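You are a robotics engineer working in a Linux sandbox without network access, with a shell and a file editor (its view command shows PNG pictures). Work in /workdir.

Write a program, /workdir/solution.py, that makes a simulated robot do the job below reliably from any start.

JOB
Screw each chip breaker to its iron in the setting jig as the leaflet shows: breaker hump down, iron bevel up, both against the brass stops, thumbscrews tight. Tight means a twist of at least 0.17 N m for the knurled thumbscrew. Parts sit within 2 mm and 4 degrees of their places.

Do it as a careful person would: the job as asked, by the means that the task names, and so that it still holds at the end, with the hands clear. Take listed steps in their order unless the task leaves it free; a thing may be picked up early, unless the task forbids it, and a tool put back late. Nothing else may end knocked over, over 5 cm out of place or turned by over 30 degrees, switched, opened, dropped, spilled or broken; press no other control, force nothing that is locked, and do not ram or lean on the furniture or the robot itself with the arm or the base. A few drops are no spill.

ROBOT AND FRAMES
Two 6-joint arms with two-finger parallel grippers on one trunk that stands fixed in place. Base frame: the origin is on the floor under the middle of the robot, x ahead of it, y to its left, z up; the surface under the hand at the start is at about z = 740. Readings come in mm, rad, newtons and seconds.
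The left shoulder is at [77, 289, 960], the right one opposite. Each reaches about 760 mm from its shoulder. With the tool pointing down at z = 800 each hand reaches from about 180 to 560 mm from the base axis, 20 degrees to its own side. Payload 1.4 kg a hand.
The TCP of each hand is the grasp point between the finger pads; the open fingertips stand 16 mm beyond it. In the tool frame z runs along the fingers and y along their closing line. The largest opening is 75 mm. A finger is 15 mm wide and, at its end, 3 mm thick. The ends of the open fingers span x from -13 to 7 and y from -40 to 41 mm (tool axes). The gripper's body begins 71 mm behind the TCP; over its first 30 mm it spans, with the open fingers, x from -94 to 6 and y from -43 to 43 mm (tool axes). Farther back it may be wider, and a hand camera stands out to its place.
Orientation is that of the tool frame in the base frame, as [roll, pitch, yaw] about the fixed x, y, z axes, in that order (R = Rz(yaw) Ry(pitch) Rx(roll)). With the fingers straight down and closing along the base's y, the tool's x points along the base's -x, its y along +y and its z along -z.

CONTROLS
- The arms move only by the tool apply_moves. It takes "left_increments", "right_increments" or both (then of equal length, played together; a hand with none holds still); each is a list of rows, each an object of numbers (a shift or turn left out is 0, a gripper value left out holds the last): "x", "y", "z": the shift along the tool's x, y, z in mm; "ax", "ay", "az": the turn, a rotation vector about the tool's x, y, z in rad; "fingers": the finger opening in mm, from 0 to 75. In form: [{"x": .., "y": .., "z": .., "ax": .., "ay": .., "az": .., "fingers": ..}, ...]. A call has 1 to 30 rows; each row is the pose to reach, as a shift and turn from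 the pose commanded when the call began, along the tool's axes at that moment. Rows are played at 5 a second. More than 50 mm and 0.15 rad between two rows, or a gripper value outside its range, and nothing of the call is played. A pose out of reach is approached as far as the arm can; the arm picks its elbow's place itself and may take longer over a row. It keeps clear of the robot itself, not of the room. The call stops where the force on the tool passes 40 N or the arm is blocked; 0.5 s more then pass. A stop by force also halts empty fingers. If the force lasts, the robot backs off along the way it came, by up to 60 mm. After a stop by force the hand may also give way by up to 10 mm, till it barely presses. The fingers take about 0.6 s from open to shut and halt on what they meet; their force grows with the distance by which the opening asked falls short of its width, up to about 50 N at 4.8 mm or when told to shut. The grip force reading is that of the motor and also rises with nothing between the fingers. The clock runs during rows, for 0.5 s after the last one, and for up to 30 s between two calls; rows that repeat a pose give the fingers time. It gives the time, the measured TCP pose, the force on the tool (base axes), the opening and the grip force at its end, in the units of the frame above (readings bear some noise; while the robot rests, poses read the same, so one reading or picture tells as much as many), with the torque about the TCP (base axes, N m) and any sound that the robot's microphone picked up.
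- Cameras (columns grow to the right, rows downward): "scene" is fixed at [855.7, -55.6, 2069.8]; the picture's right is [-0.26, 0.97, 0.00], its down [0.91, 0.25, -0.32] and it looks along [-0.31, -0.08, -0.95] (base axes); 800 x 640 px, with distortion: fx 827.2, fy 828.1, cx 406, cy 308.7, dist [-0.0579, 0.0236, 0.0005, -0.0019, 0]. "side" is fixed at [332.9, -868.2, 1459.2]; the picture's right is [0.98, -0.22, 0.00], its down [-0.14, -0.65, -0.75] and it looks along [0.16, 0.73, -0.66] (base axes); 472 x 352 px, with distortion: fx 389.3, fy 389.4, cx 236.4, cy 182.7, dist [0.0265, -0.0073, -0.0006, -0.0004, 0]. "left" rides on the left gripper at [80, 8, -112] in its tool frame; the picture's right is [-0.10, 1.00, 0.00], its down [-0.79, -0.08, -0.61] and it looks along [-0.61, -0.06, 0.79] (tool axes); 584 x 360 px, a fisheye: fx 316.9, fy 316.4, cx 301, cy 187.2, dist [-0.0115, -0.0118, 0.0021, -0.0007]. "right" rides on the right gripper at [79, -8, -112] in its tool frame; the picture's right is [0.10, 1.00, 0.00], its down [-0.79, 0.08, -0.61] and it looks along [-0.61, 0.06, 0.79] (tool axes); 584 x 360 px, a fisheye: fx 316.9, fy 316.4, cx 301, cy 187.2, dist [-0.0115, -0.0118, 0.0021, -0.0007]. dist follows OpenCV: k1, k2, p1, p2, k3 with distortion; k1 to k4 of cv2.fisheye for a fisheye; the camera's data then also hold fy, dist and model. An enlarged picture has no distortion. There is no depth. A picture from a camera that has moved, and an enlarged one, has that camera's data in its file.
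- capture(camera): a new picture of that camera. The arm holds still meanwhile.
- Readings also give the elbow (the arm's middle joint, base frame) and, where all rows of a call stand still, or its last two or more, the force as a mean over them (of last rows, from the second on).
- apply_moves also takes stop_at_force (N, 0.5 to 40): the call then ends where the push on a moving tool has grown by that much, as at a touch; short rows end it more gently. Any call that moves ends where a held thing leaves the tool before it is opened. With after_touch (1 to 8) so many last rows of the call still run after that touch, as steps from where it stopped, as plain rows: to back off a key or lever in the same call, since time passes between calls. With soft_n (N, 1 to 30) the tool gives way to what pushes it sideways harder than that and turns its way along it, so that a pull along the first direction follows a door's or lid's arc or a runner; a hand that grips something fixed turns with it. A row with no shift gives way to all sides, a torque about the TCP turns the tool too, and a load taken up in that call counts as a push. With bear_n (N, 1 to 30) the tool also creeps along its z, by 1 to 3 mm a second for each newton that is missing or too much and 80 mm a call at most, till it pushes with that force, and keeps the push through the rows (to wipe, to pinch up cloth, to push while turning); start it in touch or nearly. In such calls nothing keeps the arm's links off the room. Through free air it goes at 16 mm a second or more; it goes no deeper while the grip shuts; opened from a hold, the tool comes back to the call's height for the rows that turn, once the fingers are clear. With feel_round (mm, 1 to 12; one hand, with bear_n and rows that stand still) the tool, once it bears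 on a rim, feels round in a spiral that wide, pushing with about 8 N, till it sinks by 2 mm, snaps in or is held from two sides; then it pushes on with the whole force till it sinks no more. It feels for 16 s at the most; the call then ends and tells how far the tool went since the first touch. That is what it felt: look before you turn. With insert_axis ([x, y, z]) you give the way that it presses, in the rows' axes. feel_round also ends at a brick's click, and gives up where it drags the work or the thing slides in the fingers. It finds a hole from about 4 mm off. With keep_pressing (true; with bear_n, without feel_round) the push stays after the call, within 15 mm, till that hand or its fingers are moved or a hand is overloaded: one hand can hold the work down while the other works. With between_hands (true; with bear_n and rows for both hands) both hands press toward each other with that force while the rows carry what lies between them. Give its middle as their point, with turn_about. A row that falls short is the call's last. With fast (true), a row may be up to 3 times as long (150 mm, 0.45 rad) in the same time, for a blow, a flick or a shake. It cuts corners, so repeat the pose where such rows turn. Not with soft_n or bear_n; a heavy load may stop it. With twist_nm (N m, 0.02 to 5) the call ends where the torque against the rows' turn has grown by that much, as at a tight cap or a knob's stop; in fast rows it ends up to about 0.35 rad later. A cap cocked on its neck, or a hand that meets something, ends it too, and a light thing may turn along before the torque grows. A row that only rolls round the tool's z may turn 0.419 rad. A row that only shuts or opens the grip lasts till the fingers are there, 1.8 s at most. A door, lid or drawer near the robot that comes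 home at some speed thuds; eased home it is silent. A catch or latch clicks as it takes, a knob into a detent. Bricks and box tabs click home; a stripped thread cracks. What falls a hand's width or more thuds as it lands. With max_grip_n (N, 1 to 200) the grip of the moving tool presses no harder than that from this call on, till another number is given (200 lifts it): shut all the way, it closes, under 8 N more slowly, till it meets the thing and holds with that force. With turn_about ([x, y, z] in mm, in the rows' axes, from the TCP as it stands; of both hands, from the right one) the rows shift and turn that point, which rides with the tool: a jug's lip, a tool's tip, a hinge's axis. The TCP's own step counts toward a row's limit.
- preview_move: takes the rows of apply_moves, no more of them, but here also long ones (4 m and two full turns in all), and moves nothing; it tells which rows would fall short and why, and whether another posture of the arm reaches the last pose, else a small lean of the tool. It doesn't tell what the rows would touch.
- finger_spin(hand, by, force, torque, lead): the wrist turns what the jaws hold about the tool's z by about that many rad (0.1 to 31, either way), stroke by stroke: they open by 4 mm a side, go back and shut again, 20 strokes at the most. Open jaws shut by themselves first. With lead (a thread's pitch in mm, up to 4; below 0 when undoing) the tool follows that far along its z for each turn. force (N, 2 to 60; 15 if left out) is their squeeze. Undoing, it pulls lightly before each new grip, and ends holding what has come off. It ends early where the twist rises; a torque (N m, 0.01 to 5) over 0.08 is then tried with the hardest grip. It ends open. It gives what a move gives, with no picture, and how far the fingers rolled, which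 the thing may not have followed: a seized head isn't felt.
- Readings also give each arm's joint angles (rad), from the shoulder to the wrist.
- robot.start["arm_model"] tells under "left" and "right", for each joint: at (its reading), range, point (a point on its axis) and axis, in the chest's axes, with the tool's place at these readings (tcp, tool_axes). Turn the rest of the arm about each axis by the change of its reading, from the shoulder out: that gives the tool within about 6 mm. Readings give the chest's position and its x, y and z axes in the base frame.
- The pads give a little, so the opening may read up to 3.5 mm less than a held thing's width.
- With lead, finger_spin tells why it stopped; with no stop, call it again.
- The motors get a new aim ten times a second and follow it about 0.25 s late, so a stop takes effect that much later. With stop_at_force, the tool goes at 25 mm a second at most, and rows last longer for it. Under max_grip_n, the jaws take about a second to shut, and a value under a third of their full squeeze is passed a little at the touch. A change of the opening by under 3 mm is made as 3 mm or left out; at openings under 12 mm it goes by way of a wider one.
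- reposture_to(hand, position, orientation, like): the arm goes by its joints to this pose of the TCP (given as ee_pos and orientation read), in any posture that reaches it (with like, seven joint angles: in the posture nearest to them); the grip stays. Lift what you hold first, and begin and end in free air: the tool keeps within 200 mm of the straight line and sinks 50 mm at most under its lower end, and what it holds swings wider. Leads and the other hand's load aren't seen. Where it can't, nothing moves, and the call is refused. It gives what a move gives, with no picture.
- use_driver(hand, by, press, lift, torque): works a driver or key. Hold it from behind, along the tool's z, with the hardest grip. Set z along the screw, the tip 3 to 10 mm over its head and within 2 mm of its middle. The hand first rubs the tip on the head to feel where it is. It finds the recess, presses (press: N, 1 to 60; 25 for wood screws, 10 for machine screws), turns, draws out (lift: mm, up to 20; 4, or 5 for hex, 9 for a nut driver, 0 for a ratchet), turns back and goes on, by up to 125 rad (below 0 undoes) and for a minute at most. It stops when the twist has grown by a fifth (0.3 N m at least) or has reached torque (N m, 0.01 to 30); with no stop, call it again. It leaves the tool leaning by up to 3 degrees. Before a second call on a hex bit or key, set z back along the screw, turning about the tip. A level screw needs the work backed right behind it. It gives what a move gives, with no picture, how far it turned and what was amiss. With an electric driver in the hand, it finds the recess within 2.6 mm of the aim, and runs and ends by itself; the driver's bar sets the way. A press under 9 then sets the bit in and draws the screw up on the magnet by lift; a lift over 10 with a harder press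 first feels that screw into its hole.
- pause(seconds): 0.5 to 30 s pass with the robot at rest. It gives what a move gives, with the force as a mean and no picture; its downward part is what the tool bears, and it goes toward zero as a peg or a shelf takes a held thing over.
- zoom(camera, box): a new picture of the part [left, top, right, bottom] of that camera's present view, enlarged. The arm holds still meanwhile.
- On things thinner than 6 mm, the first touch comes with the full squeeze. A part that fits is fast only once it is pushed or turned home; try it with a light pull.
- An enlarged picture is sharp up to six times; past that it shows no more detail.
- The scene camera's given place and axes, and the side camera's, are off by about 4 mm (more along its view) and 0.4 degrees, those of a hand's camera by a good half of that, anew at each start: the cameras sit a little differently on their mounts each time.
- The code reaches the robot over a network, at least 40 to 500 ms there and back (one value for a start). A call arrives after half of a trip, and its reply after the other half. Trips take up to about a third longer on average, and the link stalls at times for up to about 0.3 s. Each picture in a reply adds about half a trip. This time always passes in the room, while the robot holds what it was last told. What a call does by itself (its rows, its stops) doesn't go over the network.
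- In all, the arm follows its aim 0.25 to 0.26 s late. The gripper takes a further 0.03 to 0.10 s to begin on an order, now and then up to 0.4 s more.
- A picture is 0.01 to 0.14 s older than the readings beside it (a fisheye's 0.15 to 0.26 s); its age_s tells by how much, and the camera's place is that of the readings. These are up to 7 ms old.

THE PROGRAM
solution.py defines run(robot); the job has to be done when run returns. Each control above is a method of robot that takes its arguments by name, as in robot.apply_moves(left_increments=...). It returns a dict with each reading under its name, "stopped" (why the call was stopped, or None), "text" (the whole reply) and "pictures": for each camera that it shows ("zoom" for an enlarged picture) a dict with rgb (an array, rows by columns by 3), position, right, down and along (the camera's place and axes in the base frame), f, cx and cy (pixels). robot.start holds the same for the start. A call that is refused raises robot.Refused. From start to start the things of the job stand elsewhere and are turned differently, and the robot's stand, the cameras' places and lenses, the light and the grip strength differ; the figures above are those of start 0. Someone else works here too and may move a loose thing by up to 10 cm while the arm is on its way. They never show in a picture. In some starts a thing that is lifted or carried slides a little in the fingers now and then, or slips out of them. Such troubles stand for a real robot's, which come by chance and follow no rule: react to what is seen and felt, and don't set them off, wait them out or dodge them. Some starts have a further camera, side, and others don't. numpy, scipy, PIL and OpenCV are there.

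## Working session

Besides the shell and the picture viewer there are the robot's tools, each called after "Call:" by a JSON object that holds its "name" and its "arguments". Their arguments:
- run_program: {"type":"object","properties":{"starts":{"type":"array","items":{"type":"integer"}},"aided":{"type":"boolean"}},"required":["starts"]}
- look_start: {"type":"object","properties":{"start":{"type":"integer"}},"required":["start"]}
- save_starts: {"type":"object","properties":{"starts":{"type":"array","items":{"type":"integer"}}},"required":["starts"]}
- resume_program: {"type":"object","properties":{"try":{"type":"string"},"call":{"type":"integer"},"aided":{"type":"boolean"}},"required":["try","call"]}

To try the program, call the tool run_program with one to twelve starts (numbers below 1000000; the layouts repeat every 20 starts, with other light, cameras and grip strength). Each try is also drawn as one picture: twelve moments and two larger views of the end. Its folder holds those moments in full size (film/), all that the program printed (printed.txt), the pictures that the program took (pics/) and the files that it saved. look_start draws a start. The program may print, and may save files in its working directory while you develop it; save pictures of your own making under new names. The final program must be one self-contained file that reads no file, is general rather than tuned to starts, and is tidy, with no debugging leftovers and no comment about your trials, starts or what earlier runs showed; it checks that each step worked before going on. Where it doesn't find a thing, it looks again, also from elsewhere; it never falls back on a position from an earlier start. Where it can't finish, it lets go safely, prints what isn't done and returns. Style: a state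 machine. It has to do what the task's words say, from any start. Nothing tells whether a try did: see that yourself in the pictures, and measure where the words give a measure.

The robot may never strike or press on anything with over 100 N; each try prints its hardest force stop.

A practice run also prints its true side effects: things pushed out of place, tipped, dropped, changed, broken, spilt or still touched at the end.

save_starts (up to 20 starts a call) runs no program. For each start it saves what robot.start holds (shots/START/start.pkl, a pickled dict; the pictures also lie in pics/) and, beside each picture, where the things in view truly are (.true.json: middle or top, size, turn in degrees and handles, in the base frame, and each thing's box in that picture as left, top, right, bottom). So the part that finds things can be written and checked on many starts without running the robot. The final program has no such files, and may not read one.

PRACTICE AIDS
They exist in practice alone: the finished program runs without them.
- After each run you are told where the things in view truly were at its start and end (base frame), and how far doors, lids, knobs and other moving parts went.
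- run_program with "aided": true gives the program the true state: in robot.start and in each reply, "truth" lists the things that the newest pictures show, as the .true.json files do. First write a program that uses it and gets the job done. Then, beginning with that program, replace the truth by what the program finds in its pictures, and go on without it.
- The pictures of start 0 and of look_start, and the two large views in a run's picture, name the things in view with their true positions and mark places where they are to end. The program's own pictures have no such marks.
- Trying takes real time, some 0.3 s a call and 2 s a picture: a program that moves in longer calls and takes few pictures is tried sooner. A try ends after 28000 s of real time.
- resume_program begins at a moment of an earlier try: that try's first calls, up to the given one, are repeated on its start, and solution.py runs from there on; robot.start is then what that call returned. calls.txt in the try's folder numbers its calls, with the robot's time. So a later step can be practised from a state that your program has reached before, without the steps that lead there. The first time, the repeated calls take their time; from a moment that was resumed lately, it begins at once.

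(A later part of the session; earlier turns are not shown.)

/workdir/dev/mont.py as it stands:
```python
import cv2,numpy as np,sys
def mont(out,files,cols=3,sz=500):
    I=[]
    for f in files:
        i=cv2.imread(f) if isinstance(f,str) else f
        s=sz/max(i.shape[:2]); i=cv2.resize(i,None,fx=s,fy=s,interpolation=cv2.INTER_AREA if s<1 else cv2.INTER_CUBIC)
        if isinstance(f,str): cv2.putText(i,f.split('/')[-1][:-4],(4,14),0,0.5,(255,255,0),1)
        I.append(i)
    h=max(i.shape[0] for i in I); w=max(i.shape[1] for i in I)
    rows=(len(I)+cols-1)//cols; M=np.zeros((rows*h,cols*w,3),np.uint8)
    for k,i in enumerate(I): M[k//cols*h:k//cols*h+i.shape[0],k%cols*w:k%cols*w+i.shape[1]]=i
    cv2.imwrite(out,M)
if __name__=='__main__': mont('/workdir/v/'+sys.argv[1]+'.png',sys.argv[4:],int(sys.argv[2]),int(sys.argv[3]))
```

```bash
cd /workdir; cat src/f_job.py; cat dev/ed.py dev/sm dev/lg; cat dev/t18.py
```

```text
# -------------------------------------------------------------------------------- the job

SEARCH_SPOTS = np.array([(-270, 110, 10), (-270, -110, 10), (-260, 0, 10), (-110, 0, 25),
                         (-120, 200, 15), (-120, -210, 15), (-280, 280, 10), (-280, -280, 10)], float)
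BEARING_SPOTS = np.array([(-140, 40, 20), (-130, 150, 15), (-90, 0, 20), (-180, 0, 15), (-130, 80, 15)])
TWISTS, FELT_TWIST, BEARING = (0.2, 0.36), 0.27, 4.0
MOST_TROUBLES, MOST_MOVES = 25, 70


class Job:
    """The state machine: each state is a method that does one step and returns the next state."""

    def __init__(self, robot):
        self.robot, self.bench = robot, Bench(robot)
        self.move = self.screw = self.stroke = None
        self.troubles = self.moves = self.searches = self.strokes = self.stops = 0
        self.setbacks = {thing: 0 for thing in self.bench.things}
        self.checked, self.spoilt = [], []

    def run(self):
        state = self.get_bearings
        while state:
            try:
                state = state()
            except (Trouble, self.robot.Refused) as trouble:
                print(f"{state.__name__}: {trouble}")
                self.troubles += 1
                if state == self.give_up:
                    break
                state = self.recover if self.troubles < MOST_TROUBLES else self.give_up
        self.report()

    # finding the way about

    def get_bearings(self):
        """Finds the station and the plates, and learns where each hand truly is."""
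        bench = self.bench
        bench.notice(bench.overview(), bench.things)
        for arm in bench.arms:
            views = bench.tour(BEARING_SPOTS * (1, arm.side, 1), [arm], 130)
            if len(list(islice((view for view in views if view.matched), 3))) < 2:
                raise Trouble(f"the {arm.name} hand's camera doesn't make out the jig")
        return self.choose

    def due(self):
        """The things that the leaflet's present step still asks for."""
        bench = self.bench
        for step in (bench.breakers, bench.irons):
            left = [plate for plate in step if not plate.seated and plate.bay not in self.spoilt]
            if left or step not in self.checked:
                return left
        return [screw for screw in bench.screws if not screw.tight and screw.bay not in self.spoilt]

    def goals(self, thing):
        if isinstance(thing, Plate):
            return [thing.seat]
        taken = [screw.bay for screw in self.bench.screws if screw is not thing]
        return [self.bench.hole(bay) for bay in BAYS if bay not in taken + self.spoilt]

    def choose(self):
        """Picks the next move."""
        due = self.due()
        if not due:
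            return self.check_jig
        if self.moves > MOST_MOVES:
            return self.give_up
        for screw in (each for each in due if isinstance(each, Screw)):
            self.judge(screw)
            if screw.bay:
                self.screw = screw
                return self.reach_screw if screw.seated else self.check_jig
        if any(thing.place is None for thing in due) and self.searches < 3:
            return self.search
        best = None
        for thing in sorted((each for each in due if each.place is not None),
                            key=lambda each: (self.setbacks[each], each.place[0, 3])):
            move = self.bench.next_move(thing, self.goals(thing), min(self.setbacks[thing], 3) / 2)
            best = min(move, best or move, key=lambda each: each.cost)
            if best.cost < 4:
                break
        if best is None or np.isinf(best.cost):
            for thing in due:
                thing.place = None
            self.searches = 0
            raise Trouble(f"no way is known to fetch the {due[0].name}")
        self.move, self.moves = best, self.moves + 1
        return self.approach

    def search(self):
        """Looks for what is missing: from above, and with the hands' cameras from several sides."""
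        bench, due = self.bench, self.due()
        self.searches += 1
        for view in chain([bench.overview()], bench.tour(SEARCH_SPOTS)):
            bench.notice(view, due)
            if all(thing.place is not None for thing in due):
                self.searches = 0
                break
        return self.choose

    def sight(self, arm, thing):
        """Measures a lying thing anew from where the hand is; tells whether it was seen."""
        bench = self.bench
        view = bench.look(arm)
        sighting = bench.sighting(thing, view, thing.place)
        if sighting.rating < FOUND:
            sighting = bench.sighting(thing, view)
        thing.place = sighting.place if sighting.rating > FOUND else None
        return thing.place is not None

    # moving a thing

    def approach(self):
        """Brings the hand over the thing and makes sure that it still lies as planned for."""
        bench, (_, thing, arm, hand, _, way) = self.bench, self.move
        planned = thing.place
        bench.travel(arm, shift(z=HOVER) @ hand, 30 if way is None else thing.opening)
        if not self.sight(arm, thing):
            raise Trouble(f"the {thing.name} is no longer where it was")
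        if self.judge(thing):
            return self.choose
        self.move = bench.next_move(thing, self.goals(thing), min(self.setbacks[thing], 3) / 2) \
            if self.has_strayed(thing, planned) else bench.adjusted(self.move, planned)
        if np.isinf(self.move.cost):
            return self.choose
        if (self.move.arm is not arm or (self.move.way is None) != (way is None)
                or np.dot(apart(self.move.hand, hand), (1, 60)) > 20):
            self.moves += 1
            return self.approach if self.moves <= MOST_MOVES else self.give_up
        return self.drag if way is None else self.grasp

    @staticmethod
    def has_strayed(thing, planned):
        axis = 0 if isinstance(thing, Plate) else 2
        return (apart(thing.place, planned)[0] > 2.5
                or np.linalg.norm((thing.place - planned)[:3, axis]) > 4 * DEG)

    def come_down(self):
        """Lowers the hand to just over its place on the thing, by a last look at both."""
        bench, (_, thing, arm, hand, _, _) = self.bench, self.move
        planned = thing.place
        arm.go(shift(z=14) @ hand, pace=12)
        if not self.sight(arm, thing) or apart(thing.place, planned)[0] > 6:
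            raise Trouble(f"the {thing.name} has moved")
        self.move = bench.adjusted(self.move, planned)
        arm.settle(shift(z=14) @ self.move.hand)
        return self.move.hand

    def drag(self):
        """Draws a plate that lies too far off toward the robot."""
        hand = self.come_down()
        _, plate, arm, _, goal, _ = self.move
        before, pull = plate.place, shift(x=goal[0, 3] - plate.place[0, 3] - 3)
        arm.go(shift(z=-10) @ hand, pull @ shift(z=-11) @ hand, pace=6)
        plate.place = goal
        arm.go(pull @ shift(z=HOVER) @ hand, pace=10)
        if not self.sight(arm, plate) or apart(plate.place, before)[0] < 8:
            raise Trouble(f"the {plate.name} didn't follow the fingers")
        return self.choose

    def grasp(self):
        hand = self.come_down()
        bench, (_, thing, arm, _, _, _) = self.bench, self.move
        if carry(hand, hand_points(thing.width, thing.width))[:, 2].min() < 1.5:
            arm.go(shift(z=-3) @ hand, pace=4)
        else:
            arm.go(hand, pace=4)
            arm.settle(hand, tries=2)
        arm.grip(0, thing.GRIP_FORCE)
        bench.held, bench.in_hand = thing, inverse(arm.place) @ thing.place
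        bench.in_hand[1, 3] = 0
        thing.picked_up()
        self.check_hold()
        arm.go(shift(z=HOVER - 5) @ hand, pace=7)
        self.measure_hold()
        return self.carry

    def check_hold(self):
        thing, arm = self.bench.held, self.move.arm
        if not -3.5 < arm.opening - thing.width < 3:
            raise Trouble(f"the {thing.name} isn't in the fingers: they are {arm.opening:.1f} mm apart")

    def measure_hold(self):
        """Sees how the thing now sits in the fingers."""
        bench, arm = self.bench, self.move.arm
        self.check_hold()
        thing, view = bench.held, bench.look(arm)
        if isinstance(thing, Screw):
            view = bench.enlarged(view, thing.place[:3, 3], 30)
        axes = np.kron(np.eye(2), arm.place[:3, :3])
        for slide, pitch in ((1.5, 2), (8, 10)):
            spread = np.diag([slide, 1.5, slide, 1.5 * DEG, pitch * DEG, 1.5 * DEG]) ** 2
            place, rating = thing.measure(view, thing.place, axes @ spread @ axes.T)
            if rating > FOUND:
                thing.place, bench.in_hand = place, inverse(arm.place) @ place
                return
        raise Trouble(f"the {thing.name} can't be made out in the fingers")

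    def landing(self):
        """The hand's place that puts the held thing at its goal, or at a rest if that has none."""
        bench, (_, thing, arm, _, goal, _) = self.bench, self.move
        ground, points = bench.ground(), hand_points(thing.width, thing.opening)
        spins = pose(turn_about(Z, np.arange(0, 360, 10 if isinstance(thing, Screw) else 360) * DEG))
        for goals in (lambda: [goal], lambda: thing.rests(ground)):
            places = (np.reshape(goals(), (-1, 1, 4, 4)) @ spins).reshape(-1, 4, 4)
            hands = places @ inverse(bench.in_hand)
            costs = (effort(arm, shift(z=2) @ hands, points, ground)
                     + np.array([np.dot(apart(hand, arm.place), (0.003, 0.3)) for hand in hands]))
            if np.isfinite(costs).any():
                self.move = self.move._replace(goal=places[costs.argmin()])
                return hands[costs.argmin()]
        raise Trouble(f"the {thing.name} sits too badly in the fingers")

    def carry(self):
        """Brings the held thing to just over its goal."""
        bench, arm = self.bench, self.move.arm
        for _ in range(4):
            hand = self.landing()
            bench.travel(arm, shift(z=HOVER - 8) @ hand)
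            self.measure_hold()
            if np.dot(apart(self.landing(), hand), (1, 60)) < 15:
                break
        for _ in range(3):
            hand = self.landing()
            over = shift(z=11 if isinstance(bench.held, Plate) else 7) @ hand
            arm.go(over, pace=6)
            arm.settle(over)
            self.measure_hold()
            if np.dot(apart(self.landing(), hand), (1, 60)) < 5:
                break
        return self.set_down

    def set_down(self):
        """Lowers the held thing into its place and lets go. A plate is slid up to its stop."""
        bench, arm = self.bench, self.move.arm
        hand, thing, goal = self.landing(), bench.held, self.move.goal
        at_goal = any(apart(goal, each)[0] < 1 for each in self.goals(thing))
        if isinstance(thing, Plate) and at_goal:
            pivot = shift(x=thing.front - 26)
            tipped = goal @ pivot @ pose(turn_about(Y, 2.2 * DEG * (not thing.is_iron))) @ inverse(pivot)
            back = shift(x=-1.2 if thing.is_iron else -2.5) @ tipped @ inverse(bench.in_hand)
            arm.settle(shift(z=11) @ back)
            arm.go(shift(z=-1) @ back, shift(x=3.5, z=-2) @ tipped @ inverse(bench.in_hand),
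                   shift(x=3.5, z=-4) @ hand, pace=2)
        else:
            arm.settle(shift(z=7) @ hand, within=0.5)
            arm.go(shift(z=-1.5) @ hand, pace=2)
        self.check_hold()
        arm.grip(thing.opening)
        bench.held, thing.place = None, goal
        self.judge(thing)
        arm.go(shift(z=HOVER - 10) @ hand, pace=7)
        self.sight(arm, thing)
        if not self.judge(thing) and at_goal:
            self.setbacks[thing] += 1
        return self.choose

    def judge(self, thing):
        """Notes and tells whether a thing, as last seen, sits in its place in the jig."""
        thing.seated = False
        if thing.place is None or thing.idle:
            return False
        if isinstance(thing, Plate):
            off = carry(thing.place, thing.corners) - carry(thing.seat, thing.corners)
            if np.linalg.norm(off, axis=1).max() < 2.0:
                thing.seated, thing.place = True, thing.seat
        elif thing.place[2, 2] > np.cos(12 * DEG):
            for bay in BAYS:
                if np.linalg.norm((self.bench.hole(bay) - thing.place)[:3, 3] * (1, 1, 0.4)) < 3.5:
                    thing.seated, thing.bay = True, bay
        return thing.seated

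    # screwing down

    def reach_screw(self):
        """Brings the open fingers round the head of a screw that stands in its hole."""
        bench, screw = self.bench, self.screw
        self.stroke = bench.best_stroke(screw, min(self.setbacks[screw], 2) / 2)
        if np.isinf(self.stroke.cost):
            self.spoilt.append(screw.bay)
            raise Trouble("no hand has room to turn the thumbscrew")
        arm, hands, self.strokes, self.stops = self.stroke.arm, self.stroke_places(), 0, 0
        self.move = Move(0, screw, arm, None, None, None)
        bench.travel(arm, shift(z=HOVER - 10) @ hands[-1], screw.opening)
        self.sight(arm, screw)
        if not self.judge(screw):
            raise Trouble("the thumbscrew doesn't stand in its hole")
        self.swing(shift(z=HOVER - 10) @ hands[::-1])
        arm.go(shift(z=8) @ hands[0], pace=5)
        bench.look(arm)
        arm.go(hands[0], pace=4)
        return self.turn_screw

    def stroke_places(self):
        _, _, lean, depth, yaws = self.stroke
        sunk = min(self.screw.turns + 0.5, Screw.TURNS) * Screw.PITCH
        return turning(self.bench.hole(self.screw.bay)[:3, 3] - sunk * Z, yaws, lean, depth)

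    def swing(self, hands):
        """Leads the open hand round the screw."""
        arm = self.stroke.arm
        if arm.follow(arm.eased(np.r_[[arm.read], arm.as_read(hands)], 1.5 * GENTLE_BEND)):
            raise Trouble("the hand has met something beside the thumbscrew")

    def turn_screw(self):
        """One stroke, bearing down a little. One that meets the twist is followed by a short one."""
        screw, arm, hands = self.screw, self.stroke.arm, self.stroke_places()
        hands = hands[:5] if self.stops else hands
        if self.strokes % 4 == 3:
            self.bench.look(arm)
        arm.settle(hands[0], within=1.2, tries=2)
        arm.grip(0)
        if abs(arm.opening - screw.width) > 3:
            raise Trouble("the thumbscrew isn't between the fingers")
        arm.play([shift(z=-BEARING) @ arm.command] * 2)
        before = arm.read
        stopped = arm.trace(hands, twist_nm=TWISTS[self.stops]) or ""
        swept = apart(before, arm.read)[1]
        self.stops = self.stops + 1 if "torque" in stopped or arm.torque[2] > FELT_TWIST else 0
        arm.play([shift(z=0 if stopped else BEARING) @ arm.command] * 4, screw.opening)
        screw.turns += swept / (2 * np.pi)
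        self.strokes += 1
        if self.stops == 2 or not self.stops and (stopped or screw.turns > Screw.TURNS + 1.5):
            return self.leave_screw
        self.swing(np.r_[shift(z=2) @ hands[:round(swept / STROKE_STEP) + 1][::-1], hands[:1]])
        return self.turn_screw

    def leave_screw(self):
        """A screw is tight if it has twice stood the twist and is seen, or counted, to be run down."""
        screw, arm = self.screw, self.stroke.arm
        arm.go(shift(z=HOVER - 10) @ arm.place, pace=7)
        self.sight(arm, screw)
        if not self.judge(screw):
            raise Trouble("the thumbscrew is gone from its hole")
        run_down = screw.place[2, 3] < Screw.TIGHT_HEIGHT + 1.5
        screw.tight = self.stops == 2 and (run_down or screw.turns > Screw.TURNS - 0.3)
        if not screw.tight:
            screw.idle = screw.turns > Screw.TURNS + 1.5 and not run_down
            raise Trouble("the thumbscrew hasn't come tight")
        return self.choose

    # checking and ending

    def check_jig(self):
        """With the arms away, sees from above that all plates laid so far sit in their places.

        Plates that have left their bay with a screw in them are left alone.
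        """
        bench = self.bench
        step = bench.irons if bench.breakers in self.checked else bench.breakers
        view = bench.enlarged(bench.overview(), np.array([-100.0, -5, 28]), 135)
        match_station(view, pose(position=STATION_MIDDLE), spread_of(1, 1, 0.05, 0.2), 0)
        for plate in (each for each in step if each.bay not in self.spoilt):
            place, rating = plate.measure(view, plate.seat, spread_of(2, 0.3, 0.3, 1.5))
            plate.place = place if rating > FOUND - 0.15 else None
            if not self.judge(plate) and any(screw.bay is plate.bay for screw in bench.screws):
                self.spoilt.append(plate.bay)
        for screw in bench.screws:
            if not screw.seated and screw.bay not in self.spoilt:
                screw.bay = None
        if step in self.checked:
            return self.choose if self.due() else None
        if all(plate.seated for plate in step):
            self.checked.append(step)
        return self.choose

    def let_go(self):
        """Lowers whatever is held onto what lies below, opens the fingers and lifts the hand."""
        bench, arm = self.bench, self.move.arm
        thing = bench.held
        if thing and arm.opening > 8:
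            spots = carry(arm.place, np.r_[carry(bench.in_hand, thing.skin[::20]),
                                           hand_points(arm.opening, arm.opening)])
            drop = (spots[:, 2] - bench.ground().at(spots)).min() - 3
            if drop > 1:
                arm.go(shift(z=-drop) @ arm.place, pace=4)
        if thing:
            bench.held = thing.place = None
        arm.grip(min(max(arm.opening + 12, 36), 75))
        arm.go(arm.raised(arm.place, max(arm.place[2, 3] + 15, 75)), pace=10)

    def recover(self):
        if self.bench.station is None or any(arm.wood is None for arm in self.bench.arms):
            return self.get_bearings
        if self.move:
            self.setbacks[self.move.thing] += 1
            self.let_go()
            self.move = None
        return self.choose

    def give_up(self):
        if self.move:
            self.let_go()
        for arm in self.bench.arms:
            self.bench.park(arm)

    def report(self):
        bench = self.bench
        left = [f"the {plate.name} isn't in its place" for plate in bench.breakers + bench.irons
                if not plate.seated]
        left += [f"no thumbscrew is tight in the {bay.name} bay" for bay in BAYS
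                 if not any(screw.tight and screw.bay is bay for screw in bench.screws)]
        print("Not done: " + "; ".join(left) if left else "All three chip breakers are screwed on.")


def run(robot):
    Job(robot).run()
def sub(f,a,b):
    f='/workdir/src/'+f; s=open(f).read(); assert s.count(a)==1,(f,a,s.count(a)); open(f,'w').write(s.replace(a,b))
def between(f,a,b,new):
    f='/workdir/src/'+f; s=open(f).read(); i=s.index(a); j=s.index(b,i); open(f,'w').write(s[:i]+new+s[j:])
#!/usr/bin/env python3
import sys,glob,re
for pre in sys.argv[1:]:
  for d in sorted(glob.glob('/workdir/runs/'+pre+'*')):
    try: L=open(d+'/log.txt').read().split('\n')
    except Exception: print(d,'no log'); continue
    o=[]; fails=0; k=0
    for l in L:
        m=re.match(r'\[(\d+) (\d+)\] (.*)',l)
        if not m: continue
        n,t,x=m.groups(); w=x.split()
        if w[0] in('GRASP','DRAG'):
            nm=w[1][0]+w[2] if w[1]!='screw' else 'S'; o.append(f"{n}:{'D' if w[0]=='DRAG' else ''}{nm}{w[3 if nm!='S' else 2]}")
        elif w[0]=='REACH_SCREW': o.append(f'{n}:T')
        elif w[0]=='SEARCH': o.append(f'{n}:search')
        elif w[0]=='TROUBLE':
            k+=1
            if k<7: o.append(f"[{n} {' '.join(w[1:])[:75]}]")
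        elif w[0]=='STOPPED' and 'torque' not in x: o.append(f'<{n} {x[8:40]}>')
        elif w[0] in('END','CRASH'): o.append(f'{x} t={t}')
        elif 'FAIL' in x: fails+=1
    print(d.split('/')[-1],' '.join(o if len(o)<45 else o[:40]+['...']+o[-2:]),'learnfail',fails)
#!/bin/bash
# lg RUN FROM TO [pattern-to-drop]
awk -v a=$2 -v b=$3 '{n=substr($1,2)+0; if(n>=a&&n<=b)print}' /workdir/runs/$1*/log.txt | grep -v "${4:-learn . ok\|CHOOSE$}" | cut -c1-${W:-165}
# screw sightings of recorded aided runs against the truth
from sv import *
import pickle
def collect():
    out=[]
    for d_ in sorted(glob.glob('/workdir/runs/02[13]_*')+glob.glob('/workdir/runs/03[2-9]_*')):
        run=os.path.basename(d_); s=int(run.split('start')[1]); J=Jof(s); truth=None; stop=745 if run=='023_start0' else 9999
        if not os.path.exists(d_+'/rec.pkl') or run=='032_start24': continue
        for n,k,d in load(d_):
            if k=='call': truth=d[2].get('truth') or truth
            if k=='sighting' and d['thing']>5 and d['near'] is not None and truth and n<stop:
                c=[x for x in truth if 'thumbscrew' in x['name']]
                if not c: continue
                x=min(c,key=lambda x:np.linalg.norm(x['centre']-J-d['near'][:3,3])); q=x['centre']-J
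                if np.linalg.norm(q-d['near'][:3,3])<14: out.append((run,n,d,q,x['tilt']))
    return out
if __name__=='__main__':
    if len(sys.argv)>1 and sys.argv[1]=='c': pickle.dump(collect(),open('/tmp/scr.pkl','wb'))
    D=pickle.load(open('/tmp/scr.pkl','rb')); TH=new_things(); E=[]; ims=[]; t0=time.time()
    for run,n,d,q,tilt in D:
        v=rebuild(run,d['view'],TH); t=TH[d['thing']]
        sk=[carry(x.place,x.skin) for x in TH if x.place is not None and x is not t]
        g=STATION_RELIEF.with_points(np.concatenate(sk)) if sk else STATION_RELIEF
        near=d['near'] if v.lens['f']>2000 and not v.own else pose(position=d['near'][:3,3])
        p,r=t.sighting(v,g,near); ti=np.arccos(p[2,2])/DEG; e=p[:3,3]-3.65*p[:3,2]-q
        bad=abs(ti-tilt)>9 or np.linalg.norm(e)>(3 if v.own else 7); E.append((bad,bool(v.own),r,abs(ti-tilt),np.linalg.norm(e)))
        if bad:
            print(run[1:3]+run[9:],n,'hand' if v.own else 'scene','tilt %.0f/%d'%(ti,tilt),e.round(1),'r%.2f'%r); a=crop(v,t,p,sz=200); cv2.putText(a,f"{n} r{r:.2f}",(2,14),0,.5,(255,255,0),1); ims.append(a)
    E=np.array(E); h=E[:,1]>0
    print(len(E),'bad hand',E[h,0].sum(),'of',h.sum(),'scene',E[~h,0].sum(),'rating pct',np.percentile(E[h,2],(0,10,50)),np.percentile(E[~h,2],(0,10,50)),'median tilt,pos',np.median(E[h,3:],0),'%.0fs'%(time.time()-t0))
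    if ims: mont('/workdir/v/s.png',ims[:14],7,200)
```

```bash
cd /workdir; dev/sm 032; grep -h "measure screw" runs/03[2]*/log.txt runs/023*/log.txt | sed 's/.* r\([0-9.-]*\) d.*/\1/' | sort -n | awk '{a[NR]=$1} END{for(i=0;i<=10;i++) printf "%s ", a[int(1+(NR-1)*i/10)]; print NR}'; grep -h "measure [a-z]* [BI]" runs/03[2]*/log.txt runs/023*/log.txt | sed 's/.* r\([0-9.-]*\) d.*/\1/' | sort -n | awk '{a[NR]=$1} END{for(i=0;i<=10;i++) printf "%s ", a[int(1+(NR-1)*i/10)]; print NR}'; cat dev/lib.py; cat dev/sv.py; cat dev/lv.py
```

```text
032_start24 30:wBr 68:DnBl 85:nBr 123:DmBl 137:DmBl [148 choose no way is known to fetch the medium chip breaker] 150:search 157:DmBl [168 choose no way is known to fetch the medium chip breaker] 170:search 177:DmBl 189:DmBl 202:DmBl 219:mBr 257:mIr 290:mIr 325:DwIr 338:wIr 374:DnIr [385 drag the narrow iron didn't follow the fingers] 387:search 393:DnIr 411:nIr 442:nIr [460 carry the narrow iron can't be made out in the fingers] 463:search 495:search 522:search [551 choose no way is known to fetch the narrow iron] 551:search 580:search 609:search [636 choose no way is known to fetch the narrow iron] 636:search 665:search 692:search 719:search 746:search 773:search 805:search ... 2193:search END troubles 25 moves 19 tight 0 real 3908 cpu 466 t=4638 learnfail 12
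032_start25 29:wBr 65:nBr 102:mBr 141:mIr 177:wIr 210:nIr 250:Sr 285:T 374:Sr [384 grasp the thumbscrew isn't in the fingers: they are 8.2 mm apart] 386:search 394:Sr 438:T [442 reach_screw the thumbscrew doesn't stand in its hole] 465:T [469 reach_screw the thumbscrew doesn't stand in its hole] 484:T [488 reach_screw the thumbscrew doesn't stand in its hole] 502:Sr 533:T 633:Sr 672:Sr 708:T END troubles 4 moves 20 tight 3 real 1096 cpu 67 t=1297 learnfail 5
032_start32 30:wBr 67:nBl 100:DmBl [116 approach the medium chip breaker is no longer where it was] 118:search 125:DmBl 139:DmBl 155:mBr 194:mIr 229:wIr 259:nIr 295:nIr 326:nIr 366:Sr 403:T 515:Sr 552:T 654:Sl 691:T END troubles 1 moves 18 tight 3 real 1173 cpu 72 t=1466 learnfail 1
032_start37 32:DwBl [42 drag the wide chip breaker didn't follow the fingers] 47:nBl 84:wBl 119:wBr [136 carry the wide chip breaker can't be made out in the fingers] 139:search 146:wBr 181:DmBl 195:DmBl 208:mBl 242:mBr 275:mBr 311:mIr [314 grasp the medium iron has moved] 319:wIr 357:mIr 387:mIr 420:DnIr 434:nIr 471:nIl 508:Sr 543:T 674:Sl 711:T 848:Sr 882:T END troubles 3 moves 21 tight 3 real 1467 cpu 95 t=1783 learnfail 1
0.26 0.74 0.77 0.80 0.81 0.82 0.83 0.85 0.85 0.88 0.93 103
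0.56 0.76 0.83 0.86 0.89 0.91 0.92 0.93 0.94 0.97 1.00 207
import glob,sys,pickle,json,time
_src=''.join(open(f).read() for f in sorted(glob.glob('/workdir/src/[a-z]_*.py')))
import os; _p=f"/tmp/_sol{abs(hash(len(_src)))}.py"; open(_p,"w").write(_src); exec(compile(_src,_p,"exec"),globals())
np.set_printoptions(linewidth=200,suppress=True,precision=2)
from mont import mont
def shot(s): return pickle.load(open(f'/workdir/shots/{s}/start.pkl','rb'))
def shot_truth(s):
    T=[]
    for f in glob.glob(f'/workdir/shots/{s}/pics/*.true.json'):
        t=json.load(open(f)); t=t if isinstance(t,list) else t.get('things',t)
        T+=[x for x in t if not any(y['centre']==x['centre'] for y in T)]
    return T
NB={0:(510,110),1:(510,160),2:(460,160),3:(360,160),4:(560,60),5:(410,110),6:(460,110),7:(510,260),8:(410,110),9:(410,160),10:(510,60),11:(460,110),12:(510,160),13:(460,210),14:(410,210),15:(460,110),16:(460,210),17:(560,210),18:(510,110),19:(460,160)}
def Jof(s): return np.array([NB[s%20][0]+115.3,NB[s%20][1]-240,740])
def overlay(view,pts,sc=1,im=None,col=(0,255,0)):
    if im is None: im=cv2.resize(np.uint8(view.rgb[...,::-1]),None,fx=sc,fy=sc,interpolation=cv2.INTER_CUBIC)
    if len(pts):
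      for u in (view.pixels(pts)+.5)*sc-.5:
        if abs(u).max()<5000: cv2.circle(im,(int(round(u[0]*16)),int(round(u[1]*16))),12,col,-1,cv2.LINE_AA,4)
    return im
from rec import load
def views_of(run):
    L=load('/workdir/runs/'+run); pics={}; out=[]; truth=None; wood={}
    for n,k,d in L:
        if k=='call':
            truth=d[2].get('truth') or truth
            if d[2].get('pictures'): pics[n]=list(d[2]['pictures'].values())[0]
        if k=='view':
            v=View(pics[n],d['place'],(hand_body(d['opening']),inverse(d['mount'])) if 'mount' in d else None,[])
            if d['arm'] not in wood: wood[d['arm']]=v.wood_colour()
            v.wood=wood[d['arm']]; v.n=n; v.d=d; v.truth=truth; v.tag=d['tag']; out.append(v)
    return out
def truth_plate(P,truth,J):
    t=[t for t in truth if t['name']==P.name.replace(' iron',' plane iron')]
    if not t: return None
    t=t[0]; c=np.array(t['centre'])-J; return pose(turn_about(Z,(t['yaw']+180)*DEG),(c[0],c[1],t['foot_top_z'][1]-740))
PLATES=[Plate(b,i) for i in(False,True) for b in BAYS]
def show(v,items,sc=1,im=None):
    for th,pl in items:
        for ch,e in th.outlines(v,pl): im=overlay(v,carry(pl,th.visible(v,pl,e).points),sc,im,(0,255,0) if ch.ndim==2 else (255,0,255))
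    return im if im is not None else overlay(v,[],sc)
from harness import *
def screw_lines(t,eye,place):
    m,ax=place[:3,3],place[:3,2]; sight=unit(eye-m); r=ax@sight; up=ax*np.sign(r); ac=unit(np.cross(up,sight))
    L=t.lines.copy()
    if r<0: L[:,t.parts==3]*=-1
    return (m+L@np.stack([np.cross(ac,up),ac,up])).mean(0)
def crop(v,t,place,sz=260,rad=24,chan=None):
    c=v.pixels(place[:3,3]); h=rad*v.lens['f']/np.linalg.norm(place[:3,3]-v.place[:3,3]); k=sz/(2*h)
    M=np.array([[k,0,sz/2-k*c[0]],[0,k,sz/2-k*c[1]]])
    src=v.lens['rgb'][...,::-1].copy() if chan is None else cv2.cvtColor(np.uint8(np.clip(80+2.5*chan,0,255)),cv2.COLOR_GRAY2BGR)
    im=cv2.warpAffine(src,M,(sz,sz),flags=cv2.INTER_CUBIC)
    def dots(P,col):
        for u in v.pixels(P)@M[:,:2].T+M[:,2]: cv2.circle(im,(int(u[0]*16),int(u[1]*16)),14,col,-1,cv2.LINE_AA,4)
    if isinstance(t,Screw):
        P=screw_lines(t,v.place[:3,3],place); dots(P[t.parts<2],(0,255,0)); dots(P[t.parts==2],(255,0,255)); dots(P[t.parts==3],(255,200,0))
    elif t is not None:
        for ch,e in t.outlines(v,place): dots(carry(place,t.visible(v,place,e).points),(0,255,0))
    return im
if __name__=='__main__':
    run=os.path.basename(glob.glob('/workdir/runs/'+sys.argv[1]+'*')[0]); ns=list(map(int,sys.argv[2:])); TH=new_things(); ims=[]; seen=set()
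    for n,k,d in load('/workdir/runs/'+run):
        if k in('measure','sighting') and n in ns and d['result'][0] is not None:
            key=(n,*np.round(d['result'][0][:2,3]/15))
            if key in seen: continue
            seen.add(key); v=rebuild(run,d['view'],TH); t=TH[d['thing']]; p=d['result'][0]; rad=26 if isinstance(t,Screw) else 90
            a=crop(v,t,p,rad=rad,sz=260 if rad<50 else 400); cv2.putText(a,f"{n} r{d['result'][1]:.2f}",(2,14),0,.5,(255,255,0),1); ims.append(a)
    mont('/workdir/v/s.png',ims,min(len(ims),5 if rad<50 else 3),260 if rad<50 else 400)
from harness import *
run=os.path.basename(glob.glob('/workdir/runs/'+sys.argv[1]+'*')[0]); ns=list(map(int,sys.argv[2:])); TH=new_things(); ims=[]; last=None
for n,k,d in load('/workdir/runs/'+run):
    if k=='call' and 'left_force' in d[2]: last=d[2]
    if k=='learn' and n in ns:
        v=rebuild(run,d['view'],TH); v.place=d['place']; im=overlay(v,station_edges(v).points); cv2.putText(im,f"{n} {d['ok']}",(2,14),0,.5,(255,255,0),1); ims.append(im)
        a=d['arm']; print(n,np.array(last[a['name']+'_joint angles']),posture(a['read'],a['foot']).joints,np.array(last[a['name']+'_force']))
mont('/workdir/v/s.png',ims,min(3,len(ims)),584)
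```

```bash
cd /workdir; for r in 032_start24 032_start32 032_start37; do grep -n -A14 "DRAG " runs/$r/log.txt | grep "DRAG \|sighting" | grep -v "screw" | cut -c1-150 | awk '/DRAG/{print; k=0; next} k<2{print; k++}' | sed 's/^[0-9]*[-:]//' | head -24; done
```

```text
[68 127] DRAG narrow B l c2.3 (-118 240 37 yaw0 lean28 cant0) -> (-205.3 239.3 19.0 y90.1 t0.0@90) drag
[71 130]   sighting narrow B near (-116.4 240.1 18.9 y90.2 t0.0@-125) r0.92 true(-115 240 16 y90 t0 top18)
[79 146]   sighting narrow B near (-201.1 237.1 19.1 y92.4 t0.1@110) r0.27 true(-176 240 16 y96 t0 top18)
[123 229] DRAG medium B l c3.0 (-32 242 36 yaw-15 lean42 cant0) -> (-205.6 239.1 19.0 y90.0 t0.0@89) drag
[126 232]   sighting medium B near (-27.2 239.8 18.7 y90.5 t0.1@-94) r0.98 true(-25 240 16 y90 t0 top18)
[134 252]   sighting medium B near (-197.6 244.1 19.2 y92.7 t0.1@79) r0.21 true(-32 239 16 y89 t0 top18)
[137 260] DRAG medium B l c2.9 (-49 240 37 yaw-15 lean35 cant0) -> (-198.7 239.3 19.0 y90.4 t0.1@-91) drag
[140 265]   sighting medium B near (-33.5 239.2 18.8 y89.8 t0.1@-75) r0.97 true(-32 239 16 y89 t0 top18)
[148 285]   sighting medium B near (-201.4 241.9 18.9 y90.7 t0.0@-25) r0.12 true(-39 239 16 y92 t0 top18)
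[157 310] DRAG medium B l c2.9 (-56 240 37 yaw-15 lean35 cant0) -> (-205.1 238.5 19.0 y92.3 t0.0@94) drag
[160 313]   sighting medium B near (-40.8 239.5 18.9 y92.2 t0.1@-133) r0.97 true(-39 239 16 y92 t0 top18)
[168 333]   sighting medium B near (-209.9 240.1 18.9 y92.5 t0.1@-58) r0.15 true(-44 239 16 y93 t0 top18)
[177 358] DRAG medium B l c2.9 (-48 240 37 yaw-15 lean35 cant0) -> (-209.2 238.3 19.0 y92.9 t0.0@100) drag
[180 361]   sighting medium B near (-44.9 239.2 18.9 y92.9 t0.1@-129) r0.95 true(-44 239 16 y93 t0 top18)
[186 378]   sighting medium B near (-207.8 238.9 19.0 y91.5 t0.1@-29) r0.15 true(-62 240 16 y96 t0 top18)
[189 385] DRAG medium B l c2.7 (-67 239 37 yaw-0 lean35 cant0) -> (-213.8 239.5 19.0 y97.0 t0.1@-115) drag
[192 390]   sighting medium B near (-63.6 239.5 19.0 y96.6 t0.1@-136) r0.98 true(-62 240 16 y96 t0 top18)
[199 408]   sighting medium B near (-214.0 239.7 19.0 y96.7 t0.0@-38) r0.10 true(-111 244 16 y108 t0 top18)
[202 414] DRAG medium B l c2.7 (-114 243 37 yaw-3 lean28 cant0) -> (-219.8 243.4 19.1 y111.9 t0.1@-70) drag
[205 418]   sighting medium B near (-112.8 243.5 18.9 y108.8 t0.1@-113) r0.95 true(-111 244 16 y108 t0 top18)
[213 434]   sighting medium B near (-217.9 243.0 19.0 y112.3 t0.0@34) r0.18 true(-187 242 16 y107 t0 top18)
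[325 629] DRAG wide I r c2.9 (-115 -268 37 yaw-0 lean20 cant0) -> (-145.3 -269.5 19.0 y90.0 t0.0@84) drag
[328 632]   sighting wide I near (-116.4 -267.9 18.6 y89.7 t0.1@-32) r0.92 true(-115 -270 17 y90 t0 top19)
[335 643]   sighting wide I near (-135.5 -267.2 18.7 y90.0 t0.1@-23) r0.91 true(-133 -269 17 y90 t0 top19)
[100 163] DRAG medium B l c2.6 (-28 240 37 yaw0 lean28 cant0) -> (-220.6 239.3 19.0 y89.9 t0.0@115) drag
[103 166]   sighting medium B near (-26.6 240.2 18.9 y90.1 t0.0@-98) r0.98 true(-25 240 16 y90 t0 top18)
[111 186]   sighting medium B near (-228.7 243.5 18.9 y88.5 t0.1@-84) r0.10 true(-61 244 16 y101 t0 top18)
[125 222] DRAG medium B l c2.8 (-61 244 37 yaw-0 lean20 cant0) -> (-226.6 243.6 19.0 y101.5 t0.0@145) drag
[128 224]   sighting medium B near (-62.3 244.2 19.0 y101.4 t0.1@-131) r0.96 true(-61 244 16 y101 t0 top18)
[136 243]   sighting medium B near (-225.0 234.9 19.0 y102.8 t0.1@128) r0.05 true(-182 248 16 y114 t0 top18)
[139 249] DRAG medium B l c3.5 (-179 248 37 yaw-1 lean10 cant0) -> (-228.9 248.0 19.0 y115.2 t0.0@-82) drag
[142 252]   sighting medium B near (-183.5 247.8 19.0 y114.6 t0.0@-99) r0.97 true(-182 248 16 y114 t0 top18)
[149 264]   sighting medium B near (-227.1 248.4 19.0 y114.9 t0.0@65) r0.03 true(-202 247 16 y114 t0 top18)
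[32 63] DRAG wide B l c3.9 (-202 240 37 yaw0 lean10 cant0) -> (-235.2 238.9 19.0 y90.0 t0.0@91) drag
[35 66]   sighting wide B near (-206.0 240.0 18.9 y90.1 t0.0@-90) r0.93 true(-205 240 16 y90 t0 top18)
[42 77]   sighting wide B near (-232.9 240.8 19.0 y90.1 t0.0@-60) r0.45 true(-212 240 16 y91 t0 top18)
[181 296] DRAG medium B l c6.5 (-28 240 37 yaw0 lean28 cant0) -> (-130.8 239.4 19.0 y89.9 t0.0@119) drag
[184 299]   sighting medium B near (-26.3 240.1 18.9 y90.1 t0.0@-154) r0.99 true(-25 240 16 y90 t0 top18)
[192 316]   sighting medium B near (-128.9 238.5 19.0 y90.0 t0.0@44) r0.02 true(-54 243 16 y97 t0 top18)
[195 321] DRAG medium B l c6.7 (-56 243 37 yaw-1 lean28 cant0) -> (-115.8 242.7 19.0 y97.7 t0.0@-91) drag
[198 324]   sighting medium B near (-54.8 242.8 19.0 y96.7 t0.1@-141) r0.97 true(-54 243 16 y97 t0 top18)
[205 337]   sighting medium B near (-114.7 239.6 19.0 y98.6 t0.0@134) r0.17 true(-85 245 16 y102 t0 top18)
[420 654] DRAG narrow I r c8.3 (-27 -270 37 yaw0 lean28 cant-0) -> (-131.2 -268.7 19.0 y89.9 t0.0@-95) drag
[423 658]   sighting narrow I near (-25.7 -269.6 19.0 y90.1 t0.0@158) r0.90 true(-25 -270 17 y90 t0 top19)
[431 674]   sighting narrow I near (-122.8 -269.2 19.1 y90.3 t0.0@133) r0.91 true(-123 -269 17 y90 t0 top19)
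```

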